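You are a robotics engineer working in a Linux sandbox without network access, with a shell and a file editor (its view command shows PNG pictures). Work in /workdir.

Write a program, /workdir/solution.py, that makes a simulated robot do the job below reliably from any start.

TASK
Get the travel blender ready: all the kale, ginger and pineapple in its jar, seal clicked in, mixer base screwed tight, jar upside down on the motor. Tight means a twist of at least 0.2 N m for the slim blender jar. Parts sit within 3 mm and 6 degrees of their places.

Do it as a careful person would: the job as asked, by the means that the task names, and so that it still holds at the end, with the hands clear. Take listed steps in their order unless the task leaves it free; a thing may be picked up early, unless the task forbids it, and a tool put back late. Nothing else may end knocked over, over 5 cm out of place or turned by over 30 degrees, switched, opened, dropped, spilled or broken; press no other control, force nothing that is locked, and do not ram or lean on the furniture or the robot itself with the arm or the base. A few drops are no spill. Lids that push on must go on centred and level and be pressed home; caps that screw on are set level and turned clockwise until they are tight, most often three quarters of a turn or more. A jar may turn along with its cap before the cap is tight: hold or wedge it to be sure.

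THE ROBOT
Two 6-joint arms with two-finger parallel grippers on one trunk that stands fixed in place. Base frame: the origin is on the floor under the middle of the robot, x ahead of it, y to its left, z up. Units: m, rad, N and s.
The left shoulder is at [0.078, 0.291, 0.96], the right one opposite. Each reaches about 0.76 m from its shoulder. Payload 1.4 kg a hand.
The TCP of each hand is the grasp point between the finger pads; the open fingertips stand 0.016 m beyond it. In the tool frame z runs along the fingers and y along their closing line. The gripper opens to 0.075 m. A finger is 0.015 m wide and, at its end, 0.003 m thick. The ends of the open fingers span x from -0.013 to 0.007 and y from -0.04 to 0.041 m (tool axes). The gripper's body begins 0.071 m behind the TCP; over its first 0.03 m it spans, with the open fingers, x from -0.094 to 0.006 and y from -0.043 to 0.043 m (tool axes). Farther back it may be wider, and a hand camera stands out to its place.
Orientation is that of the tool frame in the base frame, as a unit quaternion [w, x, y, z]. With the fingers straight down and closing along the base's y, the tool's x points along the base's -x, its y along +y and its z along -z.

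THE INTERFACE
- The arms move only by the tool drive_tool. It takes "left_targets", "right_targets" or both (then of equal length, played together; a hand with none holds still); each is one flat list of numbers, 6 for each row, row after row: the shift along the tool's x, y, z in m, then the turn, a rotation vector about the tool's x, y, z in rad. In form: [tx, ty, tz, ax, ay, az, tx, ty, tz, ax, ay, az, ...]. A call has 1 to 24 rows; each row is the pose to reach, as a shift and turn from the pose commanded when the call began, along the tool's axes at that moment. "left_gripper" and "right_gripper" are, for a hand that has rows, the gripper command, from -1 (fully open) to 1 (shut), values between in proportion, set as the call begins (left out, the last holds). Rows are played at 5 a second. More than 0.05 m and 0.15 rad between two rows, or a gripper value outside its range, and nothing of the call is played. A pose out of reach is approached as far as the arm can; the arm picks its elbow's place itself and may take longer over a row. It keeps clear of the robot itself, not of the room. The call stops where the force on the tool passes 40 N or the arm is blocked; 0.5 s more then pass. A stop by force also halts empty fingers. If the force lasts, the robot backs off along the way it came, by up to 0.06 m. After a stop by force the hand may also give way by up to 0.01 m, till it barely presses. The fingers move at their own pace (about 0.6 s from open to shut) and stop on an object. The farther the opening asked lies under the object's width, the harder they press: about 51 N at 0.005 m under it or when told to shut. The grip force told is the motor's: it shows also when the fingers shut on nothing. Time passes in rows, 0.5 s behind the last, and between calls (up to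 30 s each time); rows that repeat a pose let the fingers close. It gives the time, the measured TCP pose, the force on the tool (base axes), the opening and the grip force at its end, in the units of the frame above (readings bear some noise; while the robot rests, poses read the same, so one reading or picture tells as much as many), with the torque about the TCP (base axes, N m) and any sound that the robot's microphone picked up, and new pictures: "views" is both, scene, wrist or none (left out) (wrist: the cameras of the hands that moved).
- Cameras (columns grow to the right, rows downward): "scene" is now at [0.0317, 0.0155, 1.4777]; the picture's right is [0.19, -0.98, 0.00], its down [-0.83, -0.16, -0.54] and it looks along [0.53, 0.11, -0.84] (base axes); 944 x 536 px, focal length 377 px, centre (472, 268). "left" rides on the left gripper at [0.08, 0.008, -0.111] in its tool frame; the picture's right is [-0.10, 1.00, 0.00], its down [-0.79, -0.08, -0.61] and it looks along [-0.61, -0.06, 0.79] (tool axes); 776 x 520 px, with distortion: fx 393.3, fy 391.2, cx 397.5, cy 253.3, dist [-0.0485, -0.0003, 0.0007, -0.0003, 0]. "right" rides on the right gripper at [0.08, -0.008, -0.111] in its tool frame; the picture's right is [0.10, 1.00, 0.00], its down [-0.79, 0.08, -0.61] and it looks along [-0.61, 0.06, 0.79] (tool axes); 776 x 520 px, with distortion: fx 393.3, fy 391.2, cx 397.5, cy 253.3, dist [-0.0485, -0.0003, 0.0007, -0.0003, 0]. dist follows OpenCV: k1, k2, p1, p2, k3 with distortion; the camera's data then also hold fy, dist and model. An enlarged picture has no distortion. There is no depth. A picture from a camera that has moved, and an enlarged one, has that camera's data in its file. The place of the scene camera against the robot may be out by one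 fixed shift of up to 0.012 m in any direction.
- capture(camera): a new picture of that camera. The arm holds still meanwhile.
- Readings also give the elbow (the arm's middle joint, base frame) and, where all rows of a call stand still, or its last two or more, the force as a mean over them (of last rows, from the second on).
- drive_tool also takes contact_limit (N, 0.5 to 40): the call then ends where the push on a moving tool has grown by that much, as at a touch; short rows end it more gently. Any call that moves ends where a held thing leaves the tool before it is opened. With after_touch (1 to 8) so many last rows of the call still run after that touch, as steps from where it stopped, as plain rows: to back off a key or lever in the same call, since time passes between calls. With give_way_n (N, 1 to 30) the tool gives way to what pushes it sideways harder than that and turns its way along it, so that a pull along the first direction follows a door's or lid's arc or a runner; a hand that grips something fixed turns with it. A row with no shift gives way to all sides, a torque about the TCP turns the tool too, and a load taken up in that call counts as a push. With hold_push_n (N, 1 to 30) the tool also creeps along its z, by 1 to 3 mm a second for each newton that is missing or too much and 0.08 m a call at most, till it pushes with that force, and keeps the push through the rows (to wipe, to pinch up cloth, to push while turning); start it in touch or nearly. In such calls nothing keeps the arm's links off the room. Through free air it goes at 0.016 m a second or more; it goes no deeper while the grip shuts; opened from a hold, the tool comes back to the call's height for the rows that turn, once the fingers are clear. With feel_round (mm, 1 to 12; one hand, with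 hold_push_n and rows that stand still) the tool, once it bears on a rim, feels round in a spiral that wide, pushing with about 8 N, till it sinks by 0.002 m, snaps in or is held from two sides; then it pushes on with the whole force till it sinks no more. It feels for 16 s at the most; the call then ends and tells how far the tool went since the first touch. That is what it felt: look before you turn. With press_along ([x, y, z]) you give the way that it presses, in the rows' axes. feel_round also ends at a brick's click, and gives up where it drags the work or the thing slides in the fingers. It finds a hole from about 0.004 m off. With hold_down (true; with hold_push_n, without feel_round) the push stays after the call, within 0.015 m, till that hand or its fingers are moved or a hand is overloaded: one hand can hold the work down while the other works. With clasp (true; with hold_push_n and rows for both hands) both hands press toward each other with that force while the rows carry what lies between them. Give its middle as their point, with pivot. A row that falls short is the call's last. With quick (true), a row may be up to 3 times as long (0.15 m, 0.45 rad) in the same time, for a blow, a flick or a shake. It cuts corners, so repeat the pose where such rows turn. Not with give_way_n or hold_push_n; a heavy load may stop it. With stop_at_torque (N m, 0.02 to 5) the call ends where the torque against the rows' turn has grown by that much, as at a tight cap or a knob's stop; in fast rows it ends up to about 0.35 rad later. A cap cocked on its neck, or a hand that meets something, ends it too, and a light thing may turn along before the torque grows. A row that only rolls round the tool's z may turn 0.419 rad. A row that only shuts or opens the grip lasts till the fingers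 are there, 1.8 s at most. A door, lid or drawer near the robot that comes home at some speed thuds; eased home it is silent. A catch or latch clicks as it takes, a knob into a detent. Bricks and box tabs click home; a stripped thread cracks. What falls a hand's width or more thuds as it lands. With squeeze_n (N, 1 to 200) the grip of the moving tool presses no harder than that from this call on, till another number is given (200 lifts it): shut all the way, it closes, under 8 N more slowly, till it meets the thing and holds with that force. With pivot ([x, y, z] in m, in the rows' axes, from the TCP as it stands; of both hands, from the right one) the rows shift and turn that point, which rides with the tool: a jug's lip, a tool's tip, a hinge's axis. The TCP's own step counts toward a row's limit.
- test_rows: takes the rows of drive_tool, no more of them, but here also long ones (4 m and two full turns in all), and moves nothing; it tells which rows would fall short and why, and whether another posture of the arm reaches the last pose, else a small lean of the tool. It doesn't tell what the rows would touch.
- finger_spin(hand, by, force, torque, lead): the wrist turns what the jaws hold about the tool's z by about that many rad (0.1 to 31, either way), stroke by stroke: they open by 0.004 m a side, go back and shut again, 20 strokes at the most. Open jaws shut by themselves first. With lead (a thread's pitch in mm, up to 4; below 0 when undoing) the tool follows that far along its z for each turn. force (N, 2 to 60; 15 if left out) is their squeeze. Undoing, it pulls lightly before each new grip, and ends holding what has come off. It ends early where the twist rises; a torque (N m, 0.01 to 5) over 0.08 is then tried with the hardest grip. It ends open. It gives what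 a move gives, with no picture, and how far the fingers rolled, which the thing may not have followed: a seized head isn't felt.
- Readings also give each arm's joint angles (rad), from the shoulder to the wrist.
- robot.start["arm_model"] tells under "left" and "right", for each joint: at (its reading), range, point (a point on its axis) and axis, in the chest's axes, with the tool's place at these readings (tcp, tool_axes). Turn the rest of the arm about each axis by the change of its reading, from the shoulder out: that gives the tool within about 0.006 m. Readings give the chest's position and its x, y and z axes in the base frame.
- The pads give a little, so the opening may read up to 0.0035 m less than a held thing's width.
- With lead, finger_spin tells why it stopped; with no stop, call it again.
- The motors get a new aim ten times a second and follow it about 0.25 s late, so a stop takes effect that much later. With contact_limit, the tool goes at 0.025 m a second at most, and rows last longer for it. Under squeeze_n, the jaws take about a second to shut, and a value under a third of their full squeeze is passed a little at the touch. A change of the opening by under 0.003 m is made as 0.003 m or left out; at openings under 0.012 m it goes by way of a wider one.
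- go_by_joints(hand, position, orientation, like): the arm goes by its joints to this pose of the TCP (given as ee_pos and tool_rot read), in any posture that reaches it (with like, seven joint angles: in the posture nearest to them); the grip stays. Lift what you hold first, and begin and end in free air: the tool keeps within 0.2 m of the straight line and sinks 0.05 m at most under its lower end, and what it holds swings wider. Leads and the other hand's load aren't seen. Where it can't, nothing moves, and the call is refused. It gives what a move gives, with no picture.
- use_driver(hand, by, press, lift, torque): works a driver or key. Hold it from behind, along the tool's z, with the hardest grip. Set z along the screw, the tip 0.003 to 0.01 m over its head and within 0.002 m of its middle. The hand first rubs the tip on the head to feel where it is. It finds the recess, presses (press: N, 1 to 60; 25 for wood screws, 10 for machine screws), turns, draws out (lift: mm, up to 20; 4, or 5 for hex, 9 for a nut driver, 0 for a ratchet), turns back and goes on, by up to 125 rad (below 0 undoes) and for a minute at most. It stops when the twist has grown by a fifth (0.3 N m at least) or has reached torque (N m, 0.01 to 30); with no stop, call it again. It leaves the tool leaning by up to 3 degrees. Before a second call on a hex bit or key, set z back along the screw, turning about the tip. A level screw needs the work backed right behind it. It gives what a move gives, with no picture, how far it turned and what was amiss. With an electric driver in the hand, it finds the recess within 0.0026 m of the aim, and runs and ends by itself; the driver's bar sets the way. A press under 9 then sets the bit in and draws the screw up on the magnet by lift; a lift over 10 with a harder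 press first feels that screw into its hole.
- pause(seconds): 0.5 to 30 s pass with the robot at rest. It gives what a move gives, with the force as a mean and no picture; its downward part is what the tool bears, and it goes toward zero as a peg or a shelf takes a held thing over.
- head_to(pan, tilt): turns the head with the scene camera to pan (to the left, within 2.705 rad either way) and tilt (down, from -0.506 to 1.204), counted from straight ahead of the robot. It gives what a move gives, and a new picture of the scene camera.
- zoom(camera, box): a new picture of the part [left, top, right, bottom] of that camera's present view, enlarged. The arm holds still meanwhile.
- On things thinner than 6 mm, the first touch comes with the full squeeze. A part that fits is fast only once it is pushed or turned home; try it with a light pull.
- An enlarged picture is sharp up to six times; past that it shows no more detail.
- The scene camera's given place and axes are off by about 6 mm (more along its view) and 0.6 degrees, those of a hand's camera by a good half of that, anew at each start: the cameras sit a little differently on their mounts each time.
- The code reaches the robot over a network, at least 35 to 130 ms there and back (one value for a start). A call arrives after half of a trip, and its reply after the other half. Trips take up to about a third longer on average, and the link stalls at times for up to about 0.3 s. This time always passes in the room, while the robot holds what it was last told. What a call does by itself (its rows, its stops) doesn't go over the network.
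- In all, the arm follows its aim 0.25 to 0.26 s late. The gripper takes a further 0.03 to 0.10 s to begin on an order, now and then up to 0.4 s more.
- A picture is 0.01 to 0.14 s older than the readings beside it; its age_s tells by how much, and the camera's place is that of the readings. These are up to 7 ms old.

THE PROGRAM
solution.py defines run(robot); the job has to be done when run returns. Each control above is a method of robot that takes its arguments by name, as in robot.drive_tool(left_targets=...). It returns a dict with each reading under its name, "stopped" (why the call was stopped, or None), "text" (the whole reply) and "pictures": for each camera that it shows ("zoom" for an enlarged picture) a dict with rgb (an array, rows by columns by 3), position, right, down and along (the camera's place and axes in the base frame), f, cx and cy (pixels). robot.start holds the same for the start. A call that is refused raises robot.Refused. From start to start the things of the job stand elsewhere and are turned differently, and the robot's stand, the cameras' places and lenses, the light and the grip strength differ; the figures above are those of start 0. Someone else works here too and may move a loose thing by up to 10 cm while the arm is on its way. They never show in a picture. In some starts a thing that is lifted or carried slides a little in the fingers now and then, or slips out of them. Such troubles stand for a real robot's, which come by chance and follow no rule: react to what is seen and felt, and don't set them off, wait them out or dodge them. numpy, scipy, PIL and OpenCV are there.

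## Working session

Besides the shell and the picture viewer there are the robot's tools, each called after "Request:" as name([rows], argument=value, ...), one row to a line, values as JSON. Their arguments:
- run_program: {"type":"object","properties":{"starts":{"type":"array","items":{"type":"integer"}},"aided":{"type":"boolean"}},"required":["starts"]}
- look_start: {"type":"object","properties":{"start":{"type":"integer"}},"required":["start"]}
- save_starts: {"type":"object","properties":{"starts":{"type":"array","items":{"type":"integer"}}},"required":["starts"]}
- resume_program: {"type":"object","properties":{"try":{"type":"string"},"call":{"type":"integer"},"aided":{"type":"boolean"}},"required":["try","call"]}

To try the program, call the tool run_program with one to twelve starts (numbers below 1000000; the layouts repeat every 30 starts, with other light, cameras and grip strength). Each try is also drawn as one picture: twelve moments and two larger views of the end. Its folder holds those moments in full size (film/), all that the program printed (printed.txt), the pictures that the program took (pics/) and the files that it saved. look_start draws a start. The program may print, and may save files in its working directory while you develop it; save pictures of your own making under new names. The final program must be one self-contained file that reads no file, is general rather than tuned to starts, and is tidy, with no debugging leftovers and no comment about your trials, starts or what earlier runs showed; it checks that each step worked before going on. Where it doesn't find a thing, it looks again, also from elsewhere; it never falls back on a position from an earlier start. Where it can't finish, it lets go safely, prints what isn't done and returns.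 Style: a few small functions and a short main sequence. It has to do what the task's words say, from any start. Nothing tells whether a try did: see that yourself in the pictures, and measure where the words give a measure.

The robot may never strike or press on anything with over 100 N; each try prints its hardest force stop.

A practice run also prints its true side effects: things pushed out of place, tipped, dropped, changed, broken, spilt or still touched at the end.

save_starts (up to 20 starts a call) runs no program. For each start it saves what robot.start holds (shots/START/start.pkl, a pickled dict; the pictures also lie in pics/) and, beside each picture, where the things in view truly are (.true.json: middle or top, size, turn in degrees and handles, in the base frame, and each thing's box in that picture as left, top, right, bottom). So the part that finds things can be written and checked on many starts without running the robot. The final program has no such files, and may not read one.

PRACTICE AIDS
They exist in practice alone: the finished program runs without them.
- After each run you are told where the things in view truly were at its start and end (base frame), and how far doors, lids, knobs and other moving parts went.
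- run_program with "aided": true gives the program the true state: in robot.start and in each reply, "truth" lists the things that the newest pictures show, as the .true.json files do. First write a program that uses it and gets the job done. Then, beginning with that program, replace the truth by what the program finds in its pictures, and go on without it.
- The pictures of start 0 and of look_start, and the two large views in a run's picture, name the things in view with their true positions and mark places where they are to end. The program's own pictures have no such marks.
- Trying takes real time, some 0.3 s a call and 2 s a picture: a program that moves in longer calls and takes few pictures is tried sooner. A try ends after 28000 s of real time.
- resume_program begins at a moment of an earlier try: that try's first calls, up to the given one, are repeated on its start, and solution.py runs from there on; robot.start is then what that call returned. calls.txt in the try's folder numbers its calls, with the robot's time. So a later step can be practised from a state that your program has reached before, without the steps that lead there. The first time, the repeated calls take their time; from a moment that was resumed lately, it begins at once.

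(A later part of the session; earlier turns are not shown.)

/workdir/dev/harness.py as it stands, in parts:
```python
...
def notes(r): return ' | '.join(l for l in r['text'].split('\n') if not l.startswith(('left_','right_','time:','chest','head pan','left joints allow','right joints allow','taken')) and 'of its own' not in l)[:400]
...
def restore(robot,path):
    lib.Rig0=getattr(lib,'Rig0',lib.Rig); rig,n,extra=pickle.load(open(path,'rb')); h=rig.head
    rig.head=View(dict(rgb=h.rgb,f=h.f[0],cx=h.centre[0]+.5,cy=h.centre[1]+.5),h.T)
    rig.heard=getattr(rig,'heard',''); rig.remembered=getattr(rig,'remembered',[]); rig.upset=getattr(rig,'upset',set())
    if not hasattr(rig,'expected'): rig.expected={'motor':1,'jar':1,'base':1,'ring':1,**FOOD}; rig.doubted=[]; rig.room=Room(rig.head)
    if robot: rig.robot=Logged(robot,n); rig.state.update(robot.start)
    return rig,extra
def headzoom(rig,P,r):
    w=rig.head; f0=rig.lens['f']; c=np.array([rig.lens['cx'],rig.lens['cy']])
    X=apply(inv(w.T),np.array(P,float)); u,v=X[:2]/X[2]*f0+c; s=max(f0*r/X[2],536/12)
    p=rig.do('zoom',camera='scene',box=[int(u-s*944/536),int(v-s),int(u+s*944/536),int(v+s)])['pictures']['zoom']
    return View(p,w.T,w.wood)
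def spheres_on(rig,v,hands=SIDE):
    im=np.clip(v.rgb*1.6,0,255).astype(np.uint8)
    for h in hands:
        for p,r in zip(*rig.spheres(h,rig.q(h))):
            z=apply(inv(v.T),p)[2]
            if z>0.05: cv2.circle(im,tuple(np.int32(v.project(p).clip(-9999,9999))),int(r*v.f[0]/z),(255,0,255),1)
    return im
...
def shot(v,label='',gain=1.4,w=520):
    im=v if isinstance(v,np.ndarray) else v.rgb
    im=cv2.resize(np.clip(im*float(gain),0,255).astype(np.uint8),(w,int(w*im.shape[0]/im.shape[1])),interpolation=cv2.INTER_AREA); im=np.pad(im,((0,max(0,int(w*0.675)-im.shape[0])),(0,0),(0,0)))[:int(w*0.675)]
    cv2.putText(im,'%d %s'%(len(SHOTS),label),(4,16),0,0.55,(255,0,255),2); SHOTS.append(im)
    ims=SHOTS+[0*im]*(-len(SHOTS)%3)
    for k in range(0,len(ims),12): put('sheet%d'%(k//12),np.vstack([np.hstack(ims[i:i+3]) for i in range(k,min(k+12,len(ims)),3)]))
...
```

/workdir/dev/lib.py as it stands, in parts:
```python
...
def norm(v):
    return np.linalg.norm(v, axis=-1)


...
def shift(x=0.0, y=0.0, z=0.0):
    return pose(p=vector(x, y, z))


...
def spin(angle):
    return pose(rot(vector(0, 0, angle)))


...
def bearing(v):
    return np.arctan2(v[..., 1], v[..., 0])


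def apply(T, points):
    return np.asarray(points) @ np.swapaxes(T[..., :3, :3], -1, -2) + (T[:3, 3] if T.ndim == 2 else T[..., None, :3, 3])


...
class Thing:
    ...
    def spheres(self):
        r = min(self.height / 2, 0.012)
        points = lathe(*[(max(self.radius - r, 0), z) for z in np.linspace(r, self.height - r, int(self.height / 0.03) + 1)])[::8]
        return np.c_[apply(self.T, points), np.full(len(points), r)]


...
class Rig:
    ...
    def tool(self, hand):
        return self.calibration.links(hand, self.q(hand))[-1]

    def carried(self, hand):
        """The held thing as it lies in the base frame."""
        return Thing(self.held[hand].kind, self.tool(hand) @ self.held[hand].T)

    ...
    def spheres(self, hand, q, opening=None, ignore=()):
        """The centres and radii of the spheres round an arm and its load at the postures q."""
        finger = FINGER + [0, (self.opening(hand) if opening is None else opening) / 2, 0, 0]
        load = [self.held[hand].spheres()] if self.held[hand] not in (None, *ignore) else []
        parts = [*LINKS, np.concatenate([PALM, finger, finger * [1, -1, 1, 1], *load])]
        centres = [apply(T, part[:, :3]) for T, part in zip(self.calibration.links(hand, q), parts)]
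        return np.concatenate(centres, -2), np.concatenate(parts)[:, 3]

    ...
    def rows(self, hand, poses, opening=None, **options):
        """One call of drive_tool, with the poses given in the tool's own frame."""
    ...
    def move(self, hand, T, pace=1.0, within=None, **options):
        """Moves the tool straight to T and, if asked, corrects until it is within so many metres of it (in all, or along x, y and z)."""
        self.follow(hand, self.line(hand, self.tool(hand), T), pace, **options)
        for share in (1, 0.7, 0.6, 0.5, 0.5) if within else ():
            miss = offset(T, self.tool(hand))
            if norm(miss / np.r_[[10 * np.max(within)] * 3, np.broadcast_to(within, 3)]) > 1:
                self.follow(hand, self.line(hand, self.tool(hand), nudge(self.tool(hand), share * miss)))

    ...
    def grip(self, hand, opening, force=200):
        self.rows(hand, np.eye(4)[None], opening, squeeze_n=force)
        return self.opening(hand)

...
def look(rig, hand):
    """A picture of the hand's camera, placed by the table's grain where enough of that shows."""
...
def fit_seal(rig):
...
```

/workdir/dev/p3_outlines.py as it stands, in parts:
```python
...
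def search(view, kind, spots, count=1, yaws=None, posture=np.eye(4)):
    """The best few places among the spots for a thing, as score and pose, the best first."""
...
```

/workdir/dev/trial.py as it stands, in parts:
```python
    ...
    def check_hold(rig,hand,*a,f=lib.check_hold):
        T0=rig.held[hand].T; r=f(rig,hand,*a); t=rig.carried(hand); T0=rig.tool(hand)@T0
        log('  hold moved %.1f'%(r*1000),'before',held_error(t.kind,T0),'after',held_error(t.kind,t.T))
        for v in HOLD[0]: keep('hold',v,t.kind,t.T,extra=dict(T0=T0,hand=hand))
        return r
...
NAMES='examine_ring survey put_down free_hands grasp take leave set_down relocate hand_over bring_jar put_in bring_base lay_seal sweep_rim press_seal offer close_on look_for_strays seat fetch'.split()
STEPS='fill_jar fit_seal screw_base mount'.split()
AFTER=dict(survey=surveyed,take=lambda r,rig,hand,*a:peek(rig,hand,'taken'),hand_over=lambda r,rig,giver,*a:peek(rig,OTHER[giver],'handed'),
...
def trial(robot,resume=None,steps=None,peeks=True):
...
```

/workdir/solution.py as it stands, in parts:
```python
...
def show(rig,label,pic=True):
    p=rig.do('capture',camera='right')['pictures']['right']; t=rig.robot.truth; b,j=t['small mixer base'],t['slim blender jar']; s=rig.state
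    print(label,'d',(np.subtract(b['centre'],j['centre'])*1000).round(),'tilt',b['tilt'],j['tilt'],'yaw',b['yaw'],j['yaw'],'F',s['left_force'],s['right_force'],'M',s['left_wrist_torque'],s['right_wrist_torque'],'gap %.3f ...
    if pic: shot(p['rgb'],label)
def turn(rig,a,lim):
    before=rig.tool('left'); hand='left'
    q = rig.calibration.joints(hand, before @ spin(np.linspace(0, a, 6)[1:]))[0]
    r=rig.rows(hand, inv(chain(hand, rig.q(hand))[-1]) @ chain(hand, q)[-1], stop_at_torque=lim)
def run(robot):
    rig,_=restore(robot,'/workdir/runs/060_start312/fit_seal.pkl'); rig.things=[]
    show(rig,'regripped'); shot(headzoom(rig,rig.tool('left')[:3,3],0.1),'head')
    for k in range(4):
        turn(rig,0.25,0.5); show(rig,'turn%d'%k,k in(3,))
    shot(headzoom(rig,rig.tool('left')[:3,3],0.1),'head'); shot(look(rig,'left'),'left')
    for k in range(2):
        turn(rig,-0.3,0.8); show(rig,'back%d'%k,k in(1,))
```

Request:
resume_program(try="060_start312", call=378, aided=true)

```text
start 312: the program ran to its end; ended at 526 s after 16 calls; force stops 0; side effects: tb base is still touched; tb jar is still touched; picture: runs/062_start312/film.png
truly, at the start (base frame, m): small mixer base middle [0.505, -0.16, 0.758], turned -91.0 degrees; pineapple cube middle [0.263, 0.31, 0.752], turned -163.0 degrees; pineapple cube middle [0.525, 0.199, 0.752], turned 106.0 degrees; pineapple cube middle [0.361, -0.112, 0.752], turned -158.0 degrees; ginger nub middle [0.403, 0.263, 0.751], turned -6.0 degrees; kale wad middle [0.351, -0.027, 0.752], turned -142.0 degrees; kale wad middle [0.448, 0.211, 0.752], turned 169.0 degrees; kale wad middle [0.42, -0.048, 0.752], turned 155.0 degrees; seal ring middle [0.647, -0.087, 0.757], turned -56.0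 degrees; slim blender jar middle [0.679, 0.013, 0.817], turned 141.0 degrees; small chopping board middle [0.339, 0.148, 0.746], turned -45.0 degrees; ginger shot pack middle [0.244, 0.407, 0.758], turned 43.0 degrees; travel blender motor middle [0.548, 0.067, 0.791], turned -45.0 degrees
truly, at the end (base frame, m): small mixer base middle [0.328, 0.109, 0.915], turned -150.0 degrees; pineapple cube middle [0.338, 0.119, 0.768], turned 140.0 degrees; pineapple cube middle [0.326, 0.119, 0.833], turned 124.0 degrees; pineapple cube middle [0.338, 0.104, 0.791], turned -117.0 degrees; ginger nub middle [0.322, 0.1, 0.767], turned -41.0 degrees; kale wad middle [0.342, 0.109, 0.814], turned -91.0 degrees; kale wad middle [0.315, 0.115, 0.79], turned -115.0 degrees; kale wad middle [0.318, 0.103, 0.813], turned 28.0 degrees; seal ring middle [0.328, 0.11, 0.913], turned 179.0 degrees; slim blender jar middle [0.328, 0.111, 0.83], turned 107.0 degrees; small chopping board middle [0.339, 0.148, 0.746], turned -45.0 degrees; travel blender motor middle [0.548, 0.067, 0.791], turned -45.0 degrees; ginger shot pack middle [0.244, 0.407, 0.758], turned 43.0 degrees; green mailer right inner wall middle [0.094, 0.311, 0.741], turned to 0.0 degrees (shut 90.0, open 0.0); green mailer right wall top middle [0.075, 0.33, 0.741], turned to 0.0 degrees (shut 90.0, open 0.0); drying rest middle [0.648, -0.089, 0.747], turned -56.0 degrees
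truly, parts that move: green mailer right inner wall turns from 90 (shut) to 0 (open) degrees: 0 at the start, 0 to 0 on the way, 0 at the end; green mailer right wall top turns from 90 (shut) to 0 (open) degrees: 0 at the start, 0 to 0 on the way, 0 at the end; green mailer right outer wall turns from 90 (shut) to 0 (open) degrees: 0 at the start, 0 to 0 on the way, 0 at the end
regripped d [-1. -1. 85.] tilt 179 179 yaw -162.0 106.0 F [-0.8, 1.7, -0.5] [0.3, -0.7, 0.0] M [0.01, 0.06, -0.01] [-0.04, -0.02, -0.02] gap 0.013 tool yaw 167
turn0 d [-1. -1. 85.] tilt 179 179 yaw -176.0 106.0 F [1.1, -0.4, 0.9] [0.3, -0.9, 0.4] M [0.2, 0.04, 0.08] [-0.22, -0.12, -0.03] gap 0.010 tool yaw 154
  [319] drive_tool {'stop_at_torque': 0.5} -> stopped in row 4 (left hand): the torque grew by the amount asked; the commanded pose is now the measured one stopped in row 4 (left hand): the torque grew by the amount asked; the commanded pose is now the measured one
turn1 d [-1. -1. 85.] tilt 179 179 yaw -178.0 106.0 F [0.9, -0.9, 0.5] [-0.4, -1.1, 0.3] M [0.06, 0.03, 0.03] [-0.04, -0.08, 0.0] gap 0.009 tool yaw 151
  [321] drive_tool {'stop_at_torque': 0.5} -> stopped in row 3 (left hand): the torque grew by the amount asked; the commanded pose is now the measured one stopped in row 3 (left hand): the torque grew by the amount asked; the commanded pose is now the measured one
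turn2 d [-2. -1. 85.] tilt 179 179 yaw -179.0 106.0 F [-0.2, 0.3, 0.3] [1.1, -1.2, 0.8] M [-0.18, 0.0, 0.01] [0.16, 0.05, -0.02] gap 0.009 tool yaw 150
  [323] drive_tool {'stop_at_torque': 0.5} -> stopped in row 3 (left hand): the torque grew by the amount asked; the commanded pose is now the measured one stopped in row 3 (left hand): the torque grew by the amount asked; the commanded pose is now the measured one
turn3 d [-2. -1. 85.] tilt 178 179 yaw -179.0 105.0 F [1.0, -0.2, 1.0] [0.7, -1.7, -0.5] M [-0.15, -0.02, 0.02] [0.14, 0.04, -0.03] gap 0.009 tool yaw 150
back0 d [-3. -1. 85.] tilt 178 178 yaw -164.0 106.0 F [2.7, -1.2, 1.9] [-0.8, 0.7, 0.3] M [-0.06, 0.04, -0.09] [0.09, -0.1, 0.04] gap 0.012 tool yaw 166
back1 d [ 0. -2. 85.] tilt 179 179 yaw -150.0 107.0 F [-0.5, -0.3, -0.7] [1.7, -0.6, 0.2] M [-0.37, -0.34, -0.52] [0.42, 0.4, 0.5] gap 0.011 tool yaw 180
```

View /workdir/runs/062_start312/sheet0.png

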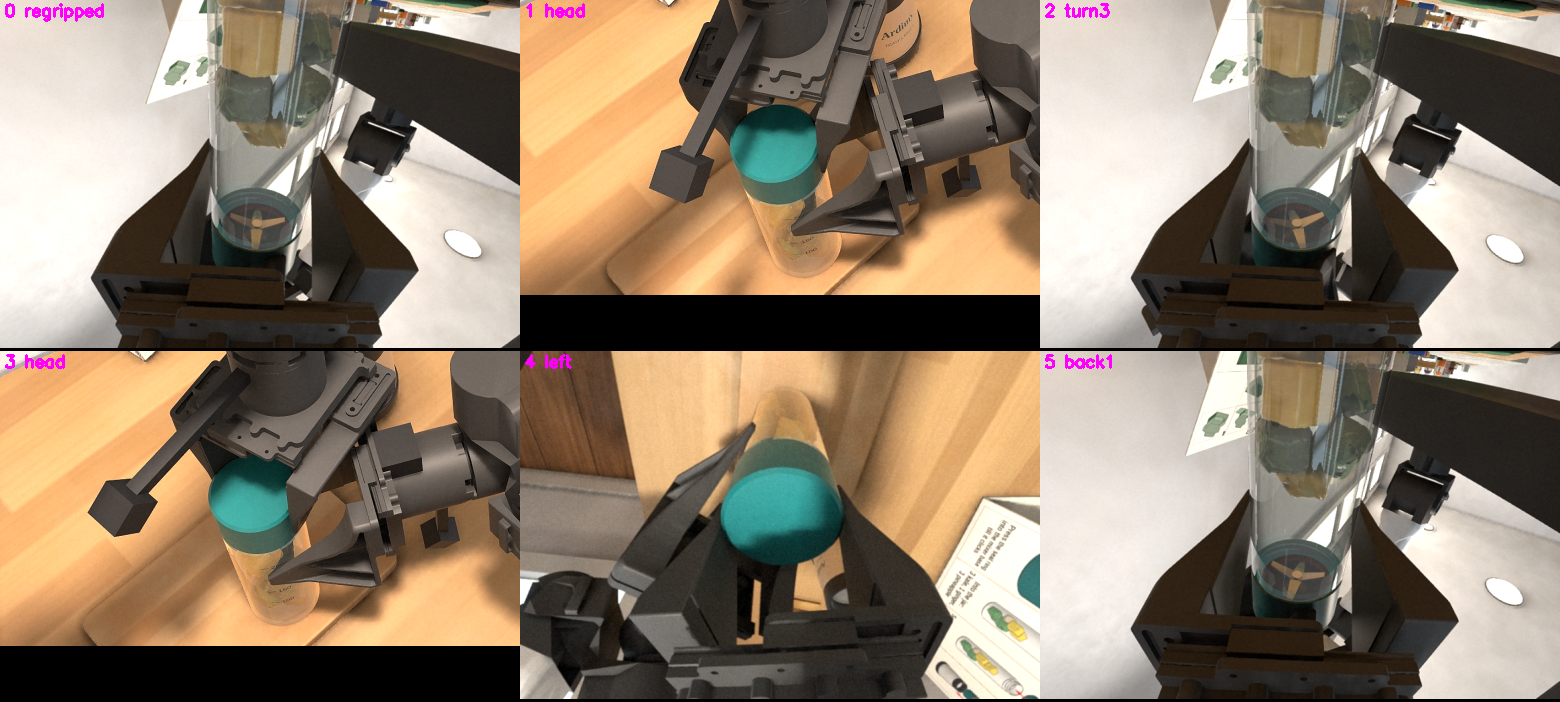

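```bash
cd /workdir/dev; python3 - <<'E'
s=open('../solution.py').read()
s=s[:s.index('def run')]+'''def run(robot):
    rig,_=restore(robot,'/workdir/runs/060_start312/fit_seal.pkl'); rig.things=[]
    G=rig.tool('left'); print(G[:3,3],rig.tool('right')[:3,3],rig.q('left'))
    rig.grip('left',0.066)
    for k in range(4):
        turn(rig,0.25,0.5); show(rig,'open%d'%k,False)
    print(rig.q('left'))
    rig.grip('left',0,30)
    for k in range(2):
        turn(rig,0.25,0.5); show(rig,'later%d'%k,False)
    rig.grip('left',0.07); rig.move('left',shift(z=0.02)@rig.tool('left'));rig.move('left',shift(z=0.02)@G); rig.move('left',shift(z=0.006)@G,0.5,within=0.001); rig.grip('left',0,30)
    for k in range(4):
        turn(rig,0.25,0.5); show(rig,'higher%d'%k,False)
'''
open('../solution.py','w').write(s)
E
```

```text
(no output)
```

Request:
resume_program(try="060_start312", call=378, aided=true)

```text
start 312: the program ran to its end; ended at 540 s after 30 calls; force stops 0; side effects: tb base is still touched; tb jar is still touched; picture: runs/063_start312/film.png
truly, at the start (base frame, m): small mixer base middle [0.505, -0.16, 0.758], turned -91.0 degrees; pineapple cube middle [0.263, 0.31, 0.752], turned -163.0 degrees; pineapple cube middle [0.525, 0.199, 0.752], turned 106.0 degrees; pineapple cube middle [0.361, -0.112, 0.752], turned -158.0 degrees; ginger nub middle [0.403, 0.263, 0.751], turned -6.0 degrees; kale wad middle [0.351, -0.027, 0.752], turned -142.0 degrees; kale wad middle [0.448, 0.211, 0.752], turned 169.0 degrees; kale wad middle [0.42, -0.048, 0.752], turned 155.0 degrees; seal ring middle [0.647, -0.087, 0.757], turned -56.0 degrees; slim blender jar middle [0.679, 0.013, 0.817], turned 141.0 degrees; small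 chopping board middle [0.339, 0.148, 0.746], turned -45.0 degrees; ginger shot pack middle [0.244, 0.407, 0.758], turned 43.0 degrees; travel blender motor middle [0.548, 0.067, 0.791], turned -45.0 degrees
truly, at the end (base frame, m): small mixer base middle [0.333, 0.113, 0.915], turned 141.0 degrees; pineapple cube middle [0.348, 0.119, 0.769], turned 138.0 degrees; pineapple cube middle [0.334, 0.121, 0.833], turned 121.0 degrees; pineapple cube middle [0.347, 0.104, 0.792], turned -119.0 degrees; ginger nub middle [0.331, 0.1, 0.768], turned -43.0 degrees; kale wad middle [0.351, 0.109, 0.815], turned -93.0 degrees; kale wad middle [0.324, 0.116, 0.79], turned -116.0 degrees; kale wad middle [0.326, 0.104, 0.813], turned 26.0 degrees; seal ring middle [0.333, 0.113, 0.913], turned 110.0 degrees; slim blender jar middle [0.336, 0.112, 0.83], turned 104.0 degrees; small chopping board middle [0.339, 0.148, 0.746], turned -45.0 degrees; travel blender motor middle [0.548, 0.067, 0.791], turned -45.0 degrees; ginger shot pack middle [0.244, 0.407, 0.758], turned 43.0 degrees; green mailer right inner wall middle [0.094, 0.311, 0.741], turned to 0.0 degrees (shut 90.0, open 0.0); green mailer right wall top middle [0.075, 0.33, 0.741], turned to 0.0 degrees (shut 90.0, open 0.0); drying rest middle [0.648, -0.089, 0.747], turned -56.0 degrees
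truly, parts that move: green mailer right inner wall turns from 90 (shut) to 0 (open) degrees: 0 at the start, 0 to 0 on the way, 0 at the end; green mailer right wall top turns from 90 (shut) to 0 (open) degrees: 0 at the start, 0 to 0 on the way, 0 at the end

open1 d [-2.  0. 85.] tilt 179 179 yaw -162.0 106.0 F [1.3, -0.1, 0.4] [-0.2, -1.1, 0.9] M [-0.04, 0.03, 0.07] [-0.03, -0.04, -0.06] gap 0.007 tool yaw 151
  [320] drive_tool {'stop_at_torque': 0.5} -> stopped in row 3 (left hand): the torque grew by the amount asked; the commanded pose is now the measured one stopped in row 3 (left hand): the torque grew by the amount asked; the commanded pose is now the measured one
open2 d [-4.  0. 85.] tilt 178 178 yaw -162.0 106.0 F [0.2, 1.0, -0.3] [-1.7, -0.3, -0.2] M [-0.02, 0.02, 0.01] [0.01, 0.0, -0.04] gap 0.007 tool yaw 151
  [322] drive_tool {'stop_at_torque': 0.5} -> stopped in row 3 (left hand): the torque grew by the amount asked; the commanded pose is now the measured one stopped in row 3 (left hand): the torque grew by the amount asked; the commanded pose is now the measured one
open3 d [-4. -1. 85.] tilt 177 177 yaw -161.0 106.0 F [0.1, 0.6, -0.2] [0.0, -1.2, 0.7] M [-0.04, 0.01, 0.04] [-0.02, -0.06, -0.01] gap 0.007 tool yaw 150
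[0.611 0.412 1.557 1.14  1.593 0.089]
  [325] drive_tool {'stop_at_torque': 0.5} -> stopped in row 4 (left hand): the torque grew by the amount asked; the commanded pose is now the measured one stopped in row 4 (left hand): the torque grew by the amount asked; the commanded pose is now the measured one
later0 d [-4.  0. 85.] tilt 177 177 yaw -162.0 106.0 F [-0.4, -0.6, 0.5] [-0.6, -0.2, -0.3] M [-0.14, -0.03, 0.02] [0.24, 0.05, -0.02] gap 0.008 tool yaw 148
  [327] drive_tool {'stop_at_torque': 0.5} -> stopped in row 3 (left hand): the torque grew by the amount asked; the commanded pose is now the measured one stopped in row 3 (left hand): the torque grew by the amount asked; the commanded pose is now the measured one
later1 d [-6.  0. 85.] tilt 177 177 yaw -163.0 105.0 F [0.6, 0.1, -0.7] [-0.2, -0.9, 0.0] M [-0.07, -0.06, 0.0] [0.14, 0.07, 0.01] gap 0.008 tool yaw 147
higher0 d [-4.  1. 85.] tilt 177 177 yaw -177.0 105.0 F [2.1, -2.3, -0.3] [-0.2, 0.2, -0.3] M [0.26, 0.03, 0.05] [-0.19, -0.03, -0.03] gap 0.015 tool yaw 153
higher1 d [-4.  1. 84.] tilt 177 177 yaw 169.0 105.0 F [-0.3, 0.1, 0.1] [1.4, -0.6, -0.4] M [0.27, -0.08, 0.05] [-0.28, 0.08, -0.06] gap 0.014 tool yaw 139
higher2 d [-3.  1. 84.] tilt 178 178 yaw 155.0 105.0 F [-1.8, 0.5, 0.5] [0.9, 0.4, 2.0] M [0.24, -0.2, 0.1] [-0.28, 0.25, -0.04] gap 0.017 tool yaw 125
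higher3 d [-3.  1. 85.] tilt 178 178 yaw 141.0 104.0 F [2.7, -2.6, 0.1] [0.4, 1.3, 0.1] M [0.24, -0.04, 0.06] [-0.26, 0.11, -0.09] gap 0.019 tool yaw 110
```

```bash
cd /workdir/dev; python3 - <<'E'
s=open('../solution.py').read()
s=s[:s.index('def run')]+'''def run(robot):
    rig,_=restore(robot,'/workdir/runs/060_start312/fit_seal.pkl'); rig.things=[]
    def near():
        (a,ra),(b,rb)=rig.spheres('left',rig.q('left')),rig.spheres('right',rig.q('right'))
        D=norm(a[:,None]-b)-ra[:,None]-rb
        for k in np.argsort(D.ravel())[:4]:
            i,j=np.unravel_index(k,D.shape); print('%.4f'%D[i,j],'turner',apply(inv(rig.tool('left')),a[i]).round(3),ra[i],'holder',apply(inv(rig.tool('right')),b[j]).round(3),rb[j])
        i,j=np.unravel_index(D.argmin(),D.shape); return (a[i]+b[j])/2
    for k in range(2): turn(rig,0.25,0.3)
    P=near(); v=headzoom(rig,P,0.07); shot(v,'',w=780); shot(spheres_on(rig,v),'',1,w=780)
    v=look(rig,'right');  shot(spheres_on(rig,v),'',1,w=780)
    v=look(rig,'left'); shot(v,'',2.5,w=780); shot(spheres_on(rig,v),'',1,w=780)
    for k in range(2): turn(rig,-0.3,0.3)
    P=near(); v=headzoom(rig,P,0.07);  shot(spheres_on(rig,v),'',1,w=780)
'''
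open('../solution.py','w').write(s)
E
```

```text
(no output)
```

Request:
resume_program(try="060_start312", call=378, aided=true)

```text
start 312: the program ran to its end; ended at 525 s after 8 calls; force stops 0; side effects: tb base is still touched; tb jar is still touched; picture: runs/064_start312/film.png
truly, at the start (base frame, m): small mixer base middle [0.505, -0.16, 0.758], turned -91.0 degrees; pineapple cube middle [0.263, 0.31, 0.752], turned -163.0 degrees; pineapple cube middle [0.525, 0.199, 0.752], turned 106.0 degrees; pineapple cube middle [0.361, -0.112, 0.752], turned -158.0 degrees; ginger nub middle [0.403, 0.263, 0.751], turned -6.0 degrees; kale wad middle [0.351, -0.027, 0.752], turned -142.0 degrees; kale wad middle [0.448, 0.211, 0.752], turned 169.0 degrees; kale wad middle [0.42, -0.048, 0.752], turned 155.0 degrees; seal ring middle [0.647, -0.087, 0.757], turned -56.0 degrees; slim blender jar middle [0.679, 0.013, 0.817], turned 141.0 degrees; small chopping board middle [0.339, 0.148, 0.746], turned -45.0 degrees; ginger shot pack middle [0.244, 0.407, 0.758], turned 43.0 degrees; travel blender motor middle [0.548, 0.067, 0.791], turned -45.0 degrees
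truly, at the end (base frame, m): small mixer base middle [0.329, 0.111, 0.915], turned -154.0 degrees; pineapple cube middle [0.339, 0.12, 0.768], turned 139.0 degrees; pineapple cube middle [0.327, 0.12, 0.833], turned 123.0 degrees; pineapple cube middle [0.339, 0.105, 0.791], turned -118.0 degrees; ginger nub middle [0.323, 0.101, 0.767], turned -42.0 degrees; kale wad middle [0.344, 0.109, 0.814], turned -92.0 degrees; kale wad middle [0.316, 0.116, 0.79], turned -116.0 degrees; kale wad middle [0.319, 0.103, 0.813], turned 27.0 degrees; seal ring middle [0.329, 0.111, 0.913], turned 175.0 degrees; slim blender jar middle [0.329, 0.111, 0.83], turned 106.0 degrees; small chopping board middle [0.339, 0.148, 0.746], turned -45.0 degrees; travel blender motor middle [0.548, 0.067, 0.791], turned -45.0 degrees; ginger shot pack middle [0.244, 0.407, 0.758], turned 43.0 degrees; green mailer right inner wall middle [0.094, 0.311, 0.741], turned to 0.0 degrees (shut 90.0, open 0.0); green mailer right wall top middle [0.075, 0.33, 0.741], turned to 0.0 degrees (shut 90.0, open 0.0); drying rest middle [0.648, -0.089, 0.747], turned -56.0 degrees
truly, parts that move: green mailer right inner wall turns from 90 (shut) to 0 (open) degrees: 0 at the start, 0 to 0 on the way, 0 at the end; green mailer right wall top turns from 90 (shut) to 0 (open) degrees: 0 at the start, 0 to 0 on the way, 0 at the end
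  [316] drive_tool {'stop_at_torque': 0.3} -> stopped in row 3 (left hand): the torque grew by the amount asked; the commanded pose is now the measured one stopped in row 3 (left hand): the torque grew by the amount asked; the commanded pose is now the measured one
0.0092 turner [-0.034 -0.041 -0.045] 0.013 holder [-0.078 -0.    -0.082] 0.018
0.0103 turner [-0.056 -0.059 -0.063] 0.014 holder [-0.078 -0.    -0.1  ] 0.024
0.0127 turner [-0.078 -0.057 -0.065] 0.013 holder [-0.119 -0.009 -0.166] 0.043
0.0129 turner [-0.078 -0.057 -0.065] 0.013 holder [-0.078 -0.    -0.1  ] 0.024
  [321] drive_tool {'stop_at_torque': 0.3} -> stopped in row 5 (left hand): the torque grew by the amount asked; the commanded pose is now the measured one stopped in row 5 (left hand): the torque grew by the amount asked; the commanded pose is now the measured one
0.0109 turner [-0.034 -0.042 -0.045] 0.013 holder [-0.078 -0.037 -0.065] 0.013
0.0136 turner [-0.034 -0.042 -0.045] 0.013 holder [-0.078 -0.03  -0.082] 0.018
0.0146 turner [-0.022 -0.037 -0.028] 0.01 holder [-0.078 -0.037 -0.065] 0.013
0.0153 turner [-0.056 -0.06  -0.063] 0.014 holder [-0.078 -0.03  -0.082] 0.018
```

View /workdir/runs/064_start312/sheet0.png

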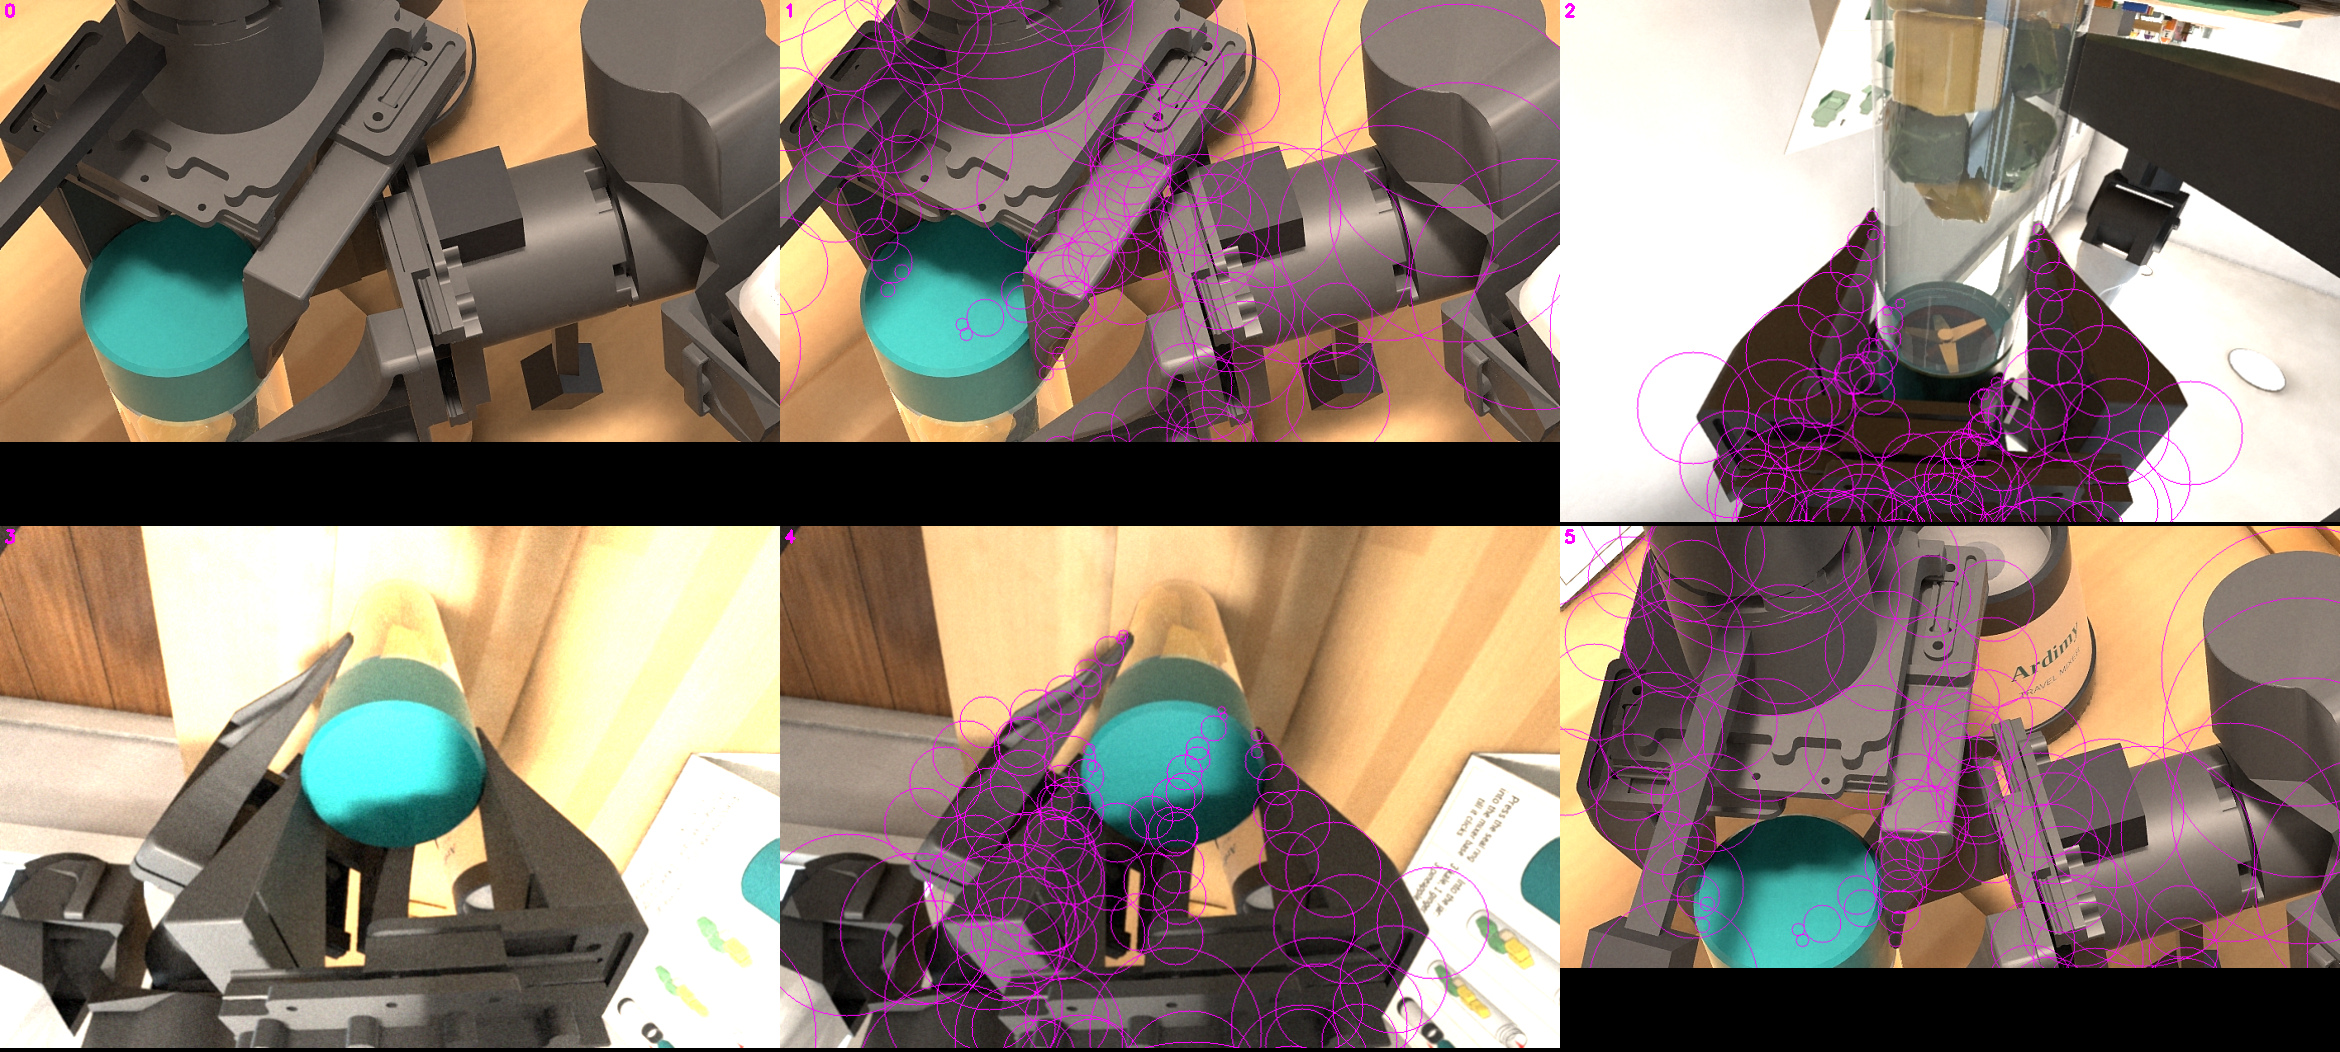

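```bash
cd /workdir/dev; cat > ../solution.py <<'E'
import sys; sys.path.insert(0,'/workdir/dev')
from trial import *
import trial as tr
def rel(rig):
    rig.do('capture',camera='scene'); rig.do('capture',camera='left'); t=rig.robot.truth; b,j=t['small mixer base'],t['slim blender jar']
    return 'd %s tilt %s/%s'%((np.subtract(b['centre'],j['centre'])*1000).round(),b['tilt'],j['tilt'])
def seat(rig,hand,goal,depth):
    thing=rig.held[hand]
    for off in [(0,0),(0,4),(0,-4),(8,0),(8,4),(-2,0)]:
        lib.check_hold(rig,hand)
        G = shift(*np.array(off)/1000) @ goal @ spin(bearing((inv(goal) @ rig.carried(hand).T)[:3, 0])) @ inv(thing.T)
        rig.move(hand, shift(z=depth + 0.008) @ G, 0.5, within=0.0008); a=rel(rig); t0=rig.state['time']
        r=rig.rows(hand, np.tile(np.eye(4), (12, 1, 1)), hold_push_n=8, press_along=(-rig.tool(hand)[2, :3]).tolist(),feel_round=8)
        print(off,a,'->',rel(rig),((rig.tool(hand)[:3, 3] - G[:3, 3]) * 1000).round(1),'%.0fs'%(rig.state['time']-t0),notes(r)[:170])
        rig.move(hand, shift(z=depth+0.012) @ G, 0.5)
    raise SystemError
def run(robot):
    lib.seat=seat; trial(robot,'/workdir/runs/060_start335/fit_seal.pkl',['screw_base'],peeks=False)
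E
```

```text
(no output)
```

Request:
resume_program(try="060_start335", call=310, aided=true)

```text
start 335: the program ran to its end; ended at 661 s after 125 calls; force stops 0; side effects: tb base is still touched; tb jar is still touched; picture: runs/065_start335/film.png
truly, at the start (base frame, m): small mixer base middle [0.55, -0.031, 0.758], turned -137.0 degrees; pineapple cube middle [0.269, 0.375, 0.752], turned 65.0 degrees; pineapple cube middle [0.319, 0.184, 0.764], turned -54.0 degrees; pineapple cube middle [0.457, 0.048, 0.752], turned 149.0 degrees; ginger nub middle [0.472, -0.05, 0.751], turned -136.0 degrees; kale wad middle [0.482, 0.284, 0.752], turned -81.0 degrees; kale wad middle [0.438, 0.33, 0.752], turned 24.0 degrees; kale wad middle [0.291, 0.1, 0.752], turned -99.0 degrees; seal ring middle [0.569, -0.161, 0.757], turned -24.0 degrees; slim blender jar middle [0.65, -0.015, 0.817], turned 130.0 degrees; small chopping board middle [0.348, 0.212, 0.746], turned -47.0 degrees; travel blender motor middle [0.548, 0.138, 0.791], turned -45.0 degrees; ginger shot pack middle [0.244, 0.477, 0.758], turned 43.0 degrees; drying rest middle [0.569, -0.161, 0.747], turned -24.0 degrees
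truly, at the end (base frame, m): small mixer base middle [0.414, 0.184, 0.932], turned 136.0 degrees; pineapple cube middle [0.424, 0.184, 0.77], turned 15.0 degrees; pineapple cube middle [0.409, 0.173, 0.792], turned 42.0 degrees; pineapple cube middle [0.422, 0.174, 0.837], turned -146.0 degrees; ginger nub middle [0.404, 0.192, 0.836], turned -139.0 degrees; kale wad middle [0.42, 0.196, 0.816], turned 28.0 degrees; kale wad middle [0.408, 0.172, 0.815], turned -167.0 degrees; kale wad middle [0.429, 0.187, 0.794], turned -41.0 degrees; seal ring middle [0.414, 0.184, 0.93], turned -30.0 degrees; slim blender jar middle [0.417, 0.183, 0.832], turned -173.0 degrees; small chopping board middle [0.348, 0.212, 0.746], turned -47.0 degrees; travel blender motor middle [0.548, 0.138, 0.791], turned -45.0 degrees; ginger shot pack middle [0.244, 0.477, 0.758], turned 43.0 degrees; leaflet middle [0.753, 0.342, 0.873], turned -39.0 degrees; drying rest middle [0.568, -0.161, 0.747], turned -24.0 degrees
truly, parts that move: green mailer lid turns from 90 (shut) to 0 (open) degrees: -0 at the start, -0 to -0 on the way, -0 at the end; green mailer back wall turns from 90 (shut) to 0 (open) degrees: -0 at the start, -0 to -0 on the way, -0 at the end; green mailer tuck flap turns from 90 (shut) to 0 (open) degrees: 0 at the start, 0 to 0 on the way, 0 at the end; green mailer right lid wing turns from 90 (shut) to 0 (open) degrees: 0 at the start, 0 to 0 on the way, 0 at the end
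(0, 0) d [  0.  -1. 100.] tilt 174/179 -> d [ 1.  0. 85.] tilt 180/180 [1.5 3.5 3. ] 18s the left tool went since the first touch: [0.0026, 0.0019, -0.0026]
(0, 4) d [ 1.  5. 97.] tilt 177/179 -> d [ 0.  0. 86.] tilt 180/180 [-1.5 -6.5  7.2] 8s the left tool went since the first touch: [-0.0008, -0.0059, -0.0111] | stopped in row 12 (left hand): it sank and bears again, or is held from two sides; the commanded p
(0, -4) d [ 2. -1. 96.] tilt 176/179 -> d [ 1. -2. 86.] tilt 179/179 [-0.1 -3.4  6.5] 18s the left tool went since the first touch: [0.0027, -0.0024, -0.002]
(8, 0) d [ 6. -1. 97.] tilt 178/179 -> d [ 8.  1. 97.] tilt 175/180 [-2.3  3.4 21.3] 17s the left tool went since the first touch: [-0.0003, 0.0027, 0.0005]
(8, 4) d [  8.   5. 100.] tilt 177/180 -> d [11.  1. 95.] tilt 179/180 [ 2.8 -6.8 13.6] 18s the left tool went since the first touch: [0.0033, -0.0045, -0.0017]
(-2, 0) d [ -1.   3. 101.] tilt 178/180 -> d [ 0.  0. 86.] tilt 180/180 [ 2.2 -3.8  4.3] 9s the left tool went since the first touch: [0.0019, -0.004, -0.0104] | stopped in row 12 (left hand): it sank and bears again, or is held from two sides; the commanded pos
ENDED SystemError() ['attempt', 'screw_base', 'set_base_on', 'seat']
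cpu 36 rss 252 MB
```

```bash
cd /workdir/runs; cat > ../dev/q3.py <<'E'
import re,glob,numpy as np
num=lambda s:np.array(s.split(),float)
for f in sorted(glob.glob('/workdir/runs/05[78]_*/log.txt')+glob.glob('/workdir/runs/060_*/log.txt')):
    L=open(f).read().split('\n')
    for i,l in enumerate(L):
        if re.search(r' seat (left|right)',l) and 'closed jar' in L[i-1]:
            z=num(re.search(r'z\[(.*?)\]',L[i-2])[1]); m=re.search(r'fit jar (\S+) moved \[(.*?)\] err \[(.*?)\]',L[i-3]); j=num(m[3])
            b=num(re.search(r'after err \[(.*?)\]',L[i+5])[1]); s=[x for x in L[i:i+12] if 'seat [' in x][0]; s=num(re.search(r'seat \[(.*?)\]',s)[1])
            a=z[:2]/np.hypot(*z[:2]); R=np.array([a,[-a[1],a[0]]]); T=num(re.search(r' T\[(.*?)\]',L[i-2])[1])
            print(f[14:26],'zz %.2f h %.3f'%(z[2],T[2]),'score',m[1],'moved',(R@num(m[2])[3:5]).round(0),'jar',(R@j[:2]).round(0),'base',(R@b[:2]).round(0),'rel %.1f'%np.hypot(*(b-j)[:2]),'dz',(b-j)[2],'short %.0f'%s[2])
E
python3 ../dev/q3.py; sed -n 30,96p ../dev/p3_outlines.py | cut -c1-240
```

```text
058_start300 zz -0.08 h 0.850 score 0.25 moved [-0. -0.] jar [0. 0.] base [ 0. -2.] rel 2.0 dz -2.0 short 2
058_start301 zz -0.18 h 0.844 score 0.24 moved [-1.  1.] jar [-2.  2.] base [-1.  0.] rel 2.0 dz -3.0 short 11
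058_start302 zz -0.02 h 0.856 score 0.27 moved [-0.  0.] jar [0. 0.] base [ 0. -1.] rel 1.4 dz -2.0 short 3
058_start303 zz -0.16 h 0.840 score 0.26 moved [-0.  0.] jar [-1.  0.] base [-2.  0.] rel 1.0 dz 0.0 short 2
058_start304 zz -0.14 h 0.842 score 0.26 moved [-0.  0.] jar [-0.  1.] base [-1. -1.] rel 2.2 dz -1.0 short 4
058_start306 zz -0.07 h 0.848 score 0.24 moved [-3. -4.] jar [-0. -1.] base [-0. -1.] rel 0.0 dz -1.0 short 5
058_start307 zz -0.23 h 0.834 score 0.25 moved [2. 0.] jar [0. 0.] base [ 1. -2.] rel 2.2 dz -2.0 short 3
058_start308 zz -0.19 h 0.835 score 0.23 moved [-5.  1.] jar [-1. -0.] base [-1. -1.] rel 1.0 dz -2.0 short 2
058_start314 zz -0.14 h 0.843 score 0.28 moved [-0.  2.] jar [-1. -1.] base [ 0. -1.] rel 1.0 dz -1.0 short 4
060_start309 zz -0.14 h 0.850 score 0.21 moved [-1.  0.] jar [ 2. -2.] base [-0. -1.] rel 2.2 dz 1.0 short 7
060_start310 zz 0.00 h 0.860 score 0.25 moved [-1.  1.] jar [-2.  1.] base [ 0. -2.] rel 3.6 dz -1.0 short 5
060_start311 zz -0.11 h 0.860 score 0.26 moved [-1.  0.] jar [-1. -0.] base [-1. -2.] rel 2.2 dz -4.0 short 1
060_start312 zz -0.06 h 0.851 score 0.22 moved [-0.  2.] jar [-1. -1.] base [ 1. -1.] rel 2.0 dz 2.0 short 7
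060_start313 zz -0.11 h 0.838 score 0.26 moved [0. 2.] jar [-2.  0.] base [-1. -4.] rel 4.1 dz -4.0 short 2
060_start315 zz -0.15 h 0.848 score 0.23 moved [-1. -0.] jar [2. 0.] base [1. 0.] rel 1.0 dz 0.0 short 15
060_start332 zz -0.02 h 0.855 score 0.23 moved [-1.  2.] jar [-1.  0.] base [-0. -1.] rel 1.4 dz -1.0 short 14
060_start332 zz -0.02 h 0.858 score 0.22 moved [-1.  2.] jar [-1. -1.] base [-1. -2.] rel 1.4 dz -1.0 short 14
060_start335 zz -0.13 h 0.849 score 0.20 moved [-2.  4.] jar [-3.  1.] base [ 1. -2.] rel 5.0 dz -1.0 short 14
060_start336 zz -0.07 h 0.849 score 0.24 moved [ 3. -0.] jar [-0. -1.] base [-1. -2.] rel 1.0 dz -2.0 short 11
060_start338 zz -0.04 h 0.853 score 0.23 moved [-1.  2.] jar [-1. -2.] base [-1.  0.] rel 2.0 dz -1.0 short 3
    "ring": [(lathe((RING_R, 0), (RING_R, RING_H)), "orange", 1), (lathe((RING_HOLE - 0.001, RING_H / 2)), "orange", -0.5)],
    "base": [(lathe((BASE_R - 0.0015, 0), (BASE_R - 0.0005, BASE_H)), "teal", 1)],
    "jar": [(JAR * [0.93, 0.93, 1], "haze", 1), (JAR, "edge", 0.7), (lathe((0.028, JAR_H)), "haze", 0.5), (lathe((0.023, JAR_H)), "haze", -0.4)],
    "blender": [(lathe((BASE_R, BLENDER_H - BASE_H), (BASE_R - 0.001, BLENDER_H - 0.001)), "deep teal", 1), (JAR, "edge", 0.5)],
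    "motor": [(lathe((0.0388, 0.081), (0.0367, MOTOR_H)), "dark", 1), (lathe((MOTOR_R, 0), (MOTOR_R, 0.008), (0.0367, MOTOR_H)), "dark", 0.7)],
    "rest": [(block(0.072, 0.08, PLATE), "edge", 1)] + [(block(RAIL_LENGTH, RAIL_WIDTH, REST - PLATE, at=(0, y, PLATE)), "edge", 1) for y in RAILS],
    "board": [(np.concatenate([lathe((0.015, 0), (0.015, BOARD)) + (x, y, 0) for x in (-0.1, 0.1) for y in (-0.06, 0.06)]), "edge", 1)],
}
JAR_FROM_CLOSE_BY = [(JAR, "haze", 1), (JAR, "edge", 0.7), (MOUTH, "haze", 0.7), (MOUTH, "edge", 0.7), (JAR * [0.93, 0.93, 1], "shade", 1)]


def outline(cloud, eye, count):
    """Evenly spread points on the silhouette of a convex cloud, and the outward direction at each."""
    rays = cloud - eye
    axes = np.linalg.svd(rays.mean(0)[None])[2]
    flat = rays @ axes[1:].T / abs(rays @ axes[:1].T)
    hull = cv2.convexHull(flat.astype(np.float32), returnPoints=False)[:, 0]
    hull = np.r_[hull, hull[0]]
    length = np.r_[0, np.cumsum(norm(np.diff(flat[hull], axis=0)))]
    along = np.linspace(0, length[-1], count, endpoint=False)
    points = np.transpose([np.interp(along, length, c) for c in cloud[hull].T])
    out = unit(np.cross(np.diff(cloud[hull], axis=0)[np.searchsorted(length, along, "right") - 1], points - eye))
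    return points, out * np.sign(np.sum(out * (points - cloud.mean(0))))


def contrast(view, shape, T, poses, width=0.0, count=80):
    """How well the picture shows the shape's outline, as it is at T, at each of the poses: from 0 to 1."""
    eye = apply(inv(T), view.T[:3, 3])
    total = 0
    for cloud, name, weight in shape:
        points, out = outline(cloud, eye, count)
        out *= np.maximum(width, 1.8 * norm(points - eye) / view.f[0])[:, None]
        step = np.subtract(*(view.sample(name, apply(poses, points + side * out), outside=np.nan) for side in (-1, 1)))
        step = np.tanh(np.nan_to_num(step))
        if name == "edge":
            step = uniform_filter1d(step, count // 10, mode="wrap")
        total = total + weight * (abs(step) if "edge" in name else step).mean(-1)
    return total / sum(abs(part[2]) for part in shape)


def fit(views, shape, T, spread, frame=None):
    """The score and the pose near T at which the outline suits the views best. The spread is that of turns and shifts in the frame."""
    frame = shift(*apply(T, shape[0][0].mean(0))) if frame is None else frame
    x, scatter, inside = np.zeros(6), np.array(spread, float), inv(frame) @ T
    for _ in range(9):
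        tries = x + scatter * RANDOM.normal(size=(100 * np.count_nonzero(spread), 6))
        poses = frame @ twist(tries) @ inside
        width = 0.6 * apply(poses, shape[0][0].mean(0)[None]).std(0).max()
        scores = np.mean([contrast(view, shape, T, poses, width) for view in views], 0) - 0.002 * norm(tries / np.add(spread, 1e-9)) ** 2
        best = tries[np.argsort(-scores)[:len(tries) // 12]]
        x, scatter = best.mean(0), np.minimum(0.35 * scatter + best.std(0), 0.8 * scatter)
        T = frame @ twist(x) @ inside
    return np.mean([contrast(view, shape, T, T[None]) for view in views]), T


def search(view, kind, spots, count=1, yaws=None, posture=np.eye(4)):
    """The best few places among the spots for a thing, as score and pose, the best first."""
    shape, eye = SHAPES[kind], view.T[:3, 3]
    poses = shift(*spots.T) @ spin(bearing(spots - eye) if yaws is None else RANDOM.uniform(*yaws, len(spots))) @ posture
    middle = poses[norm(spots - spots.mean(0)).argmin()]
    scores = np.concatenate([contrast(view, shape, middle, part, 0.004, 32) for part in np.array_split(poses, len(poses) // 9000 + 1)])
    found = []
    while len(found) < count + 2 and scores.max() > 0.08:
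        best = scores.argmax()
        found.append(fit([view], shape, poses[best], [0, 0, 0 if yaws is None else np.ptp(yaws) / 5, 0.004, 0.004, 0]))
        scores[norm(spots - spots[best]) < 0.02] = 0
    return sorted(found, key=lambda f: -f[0])[:count]
```

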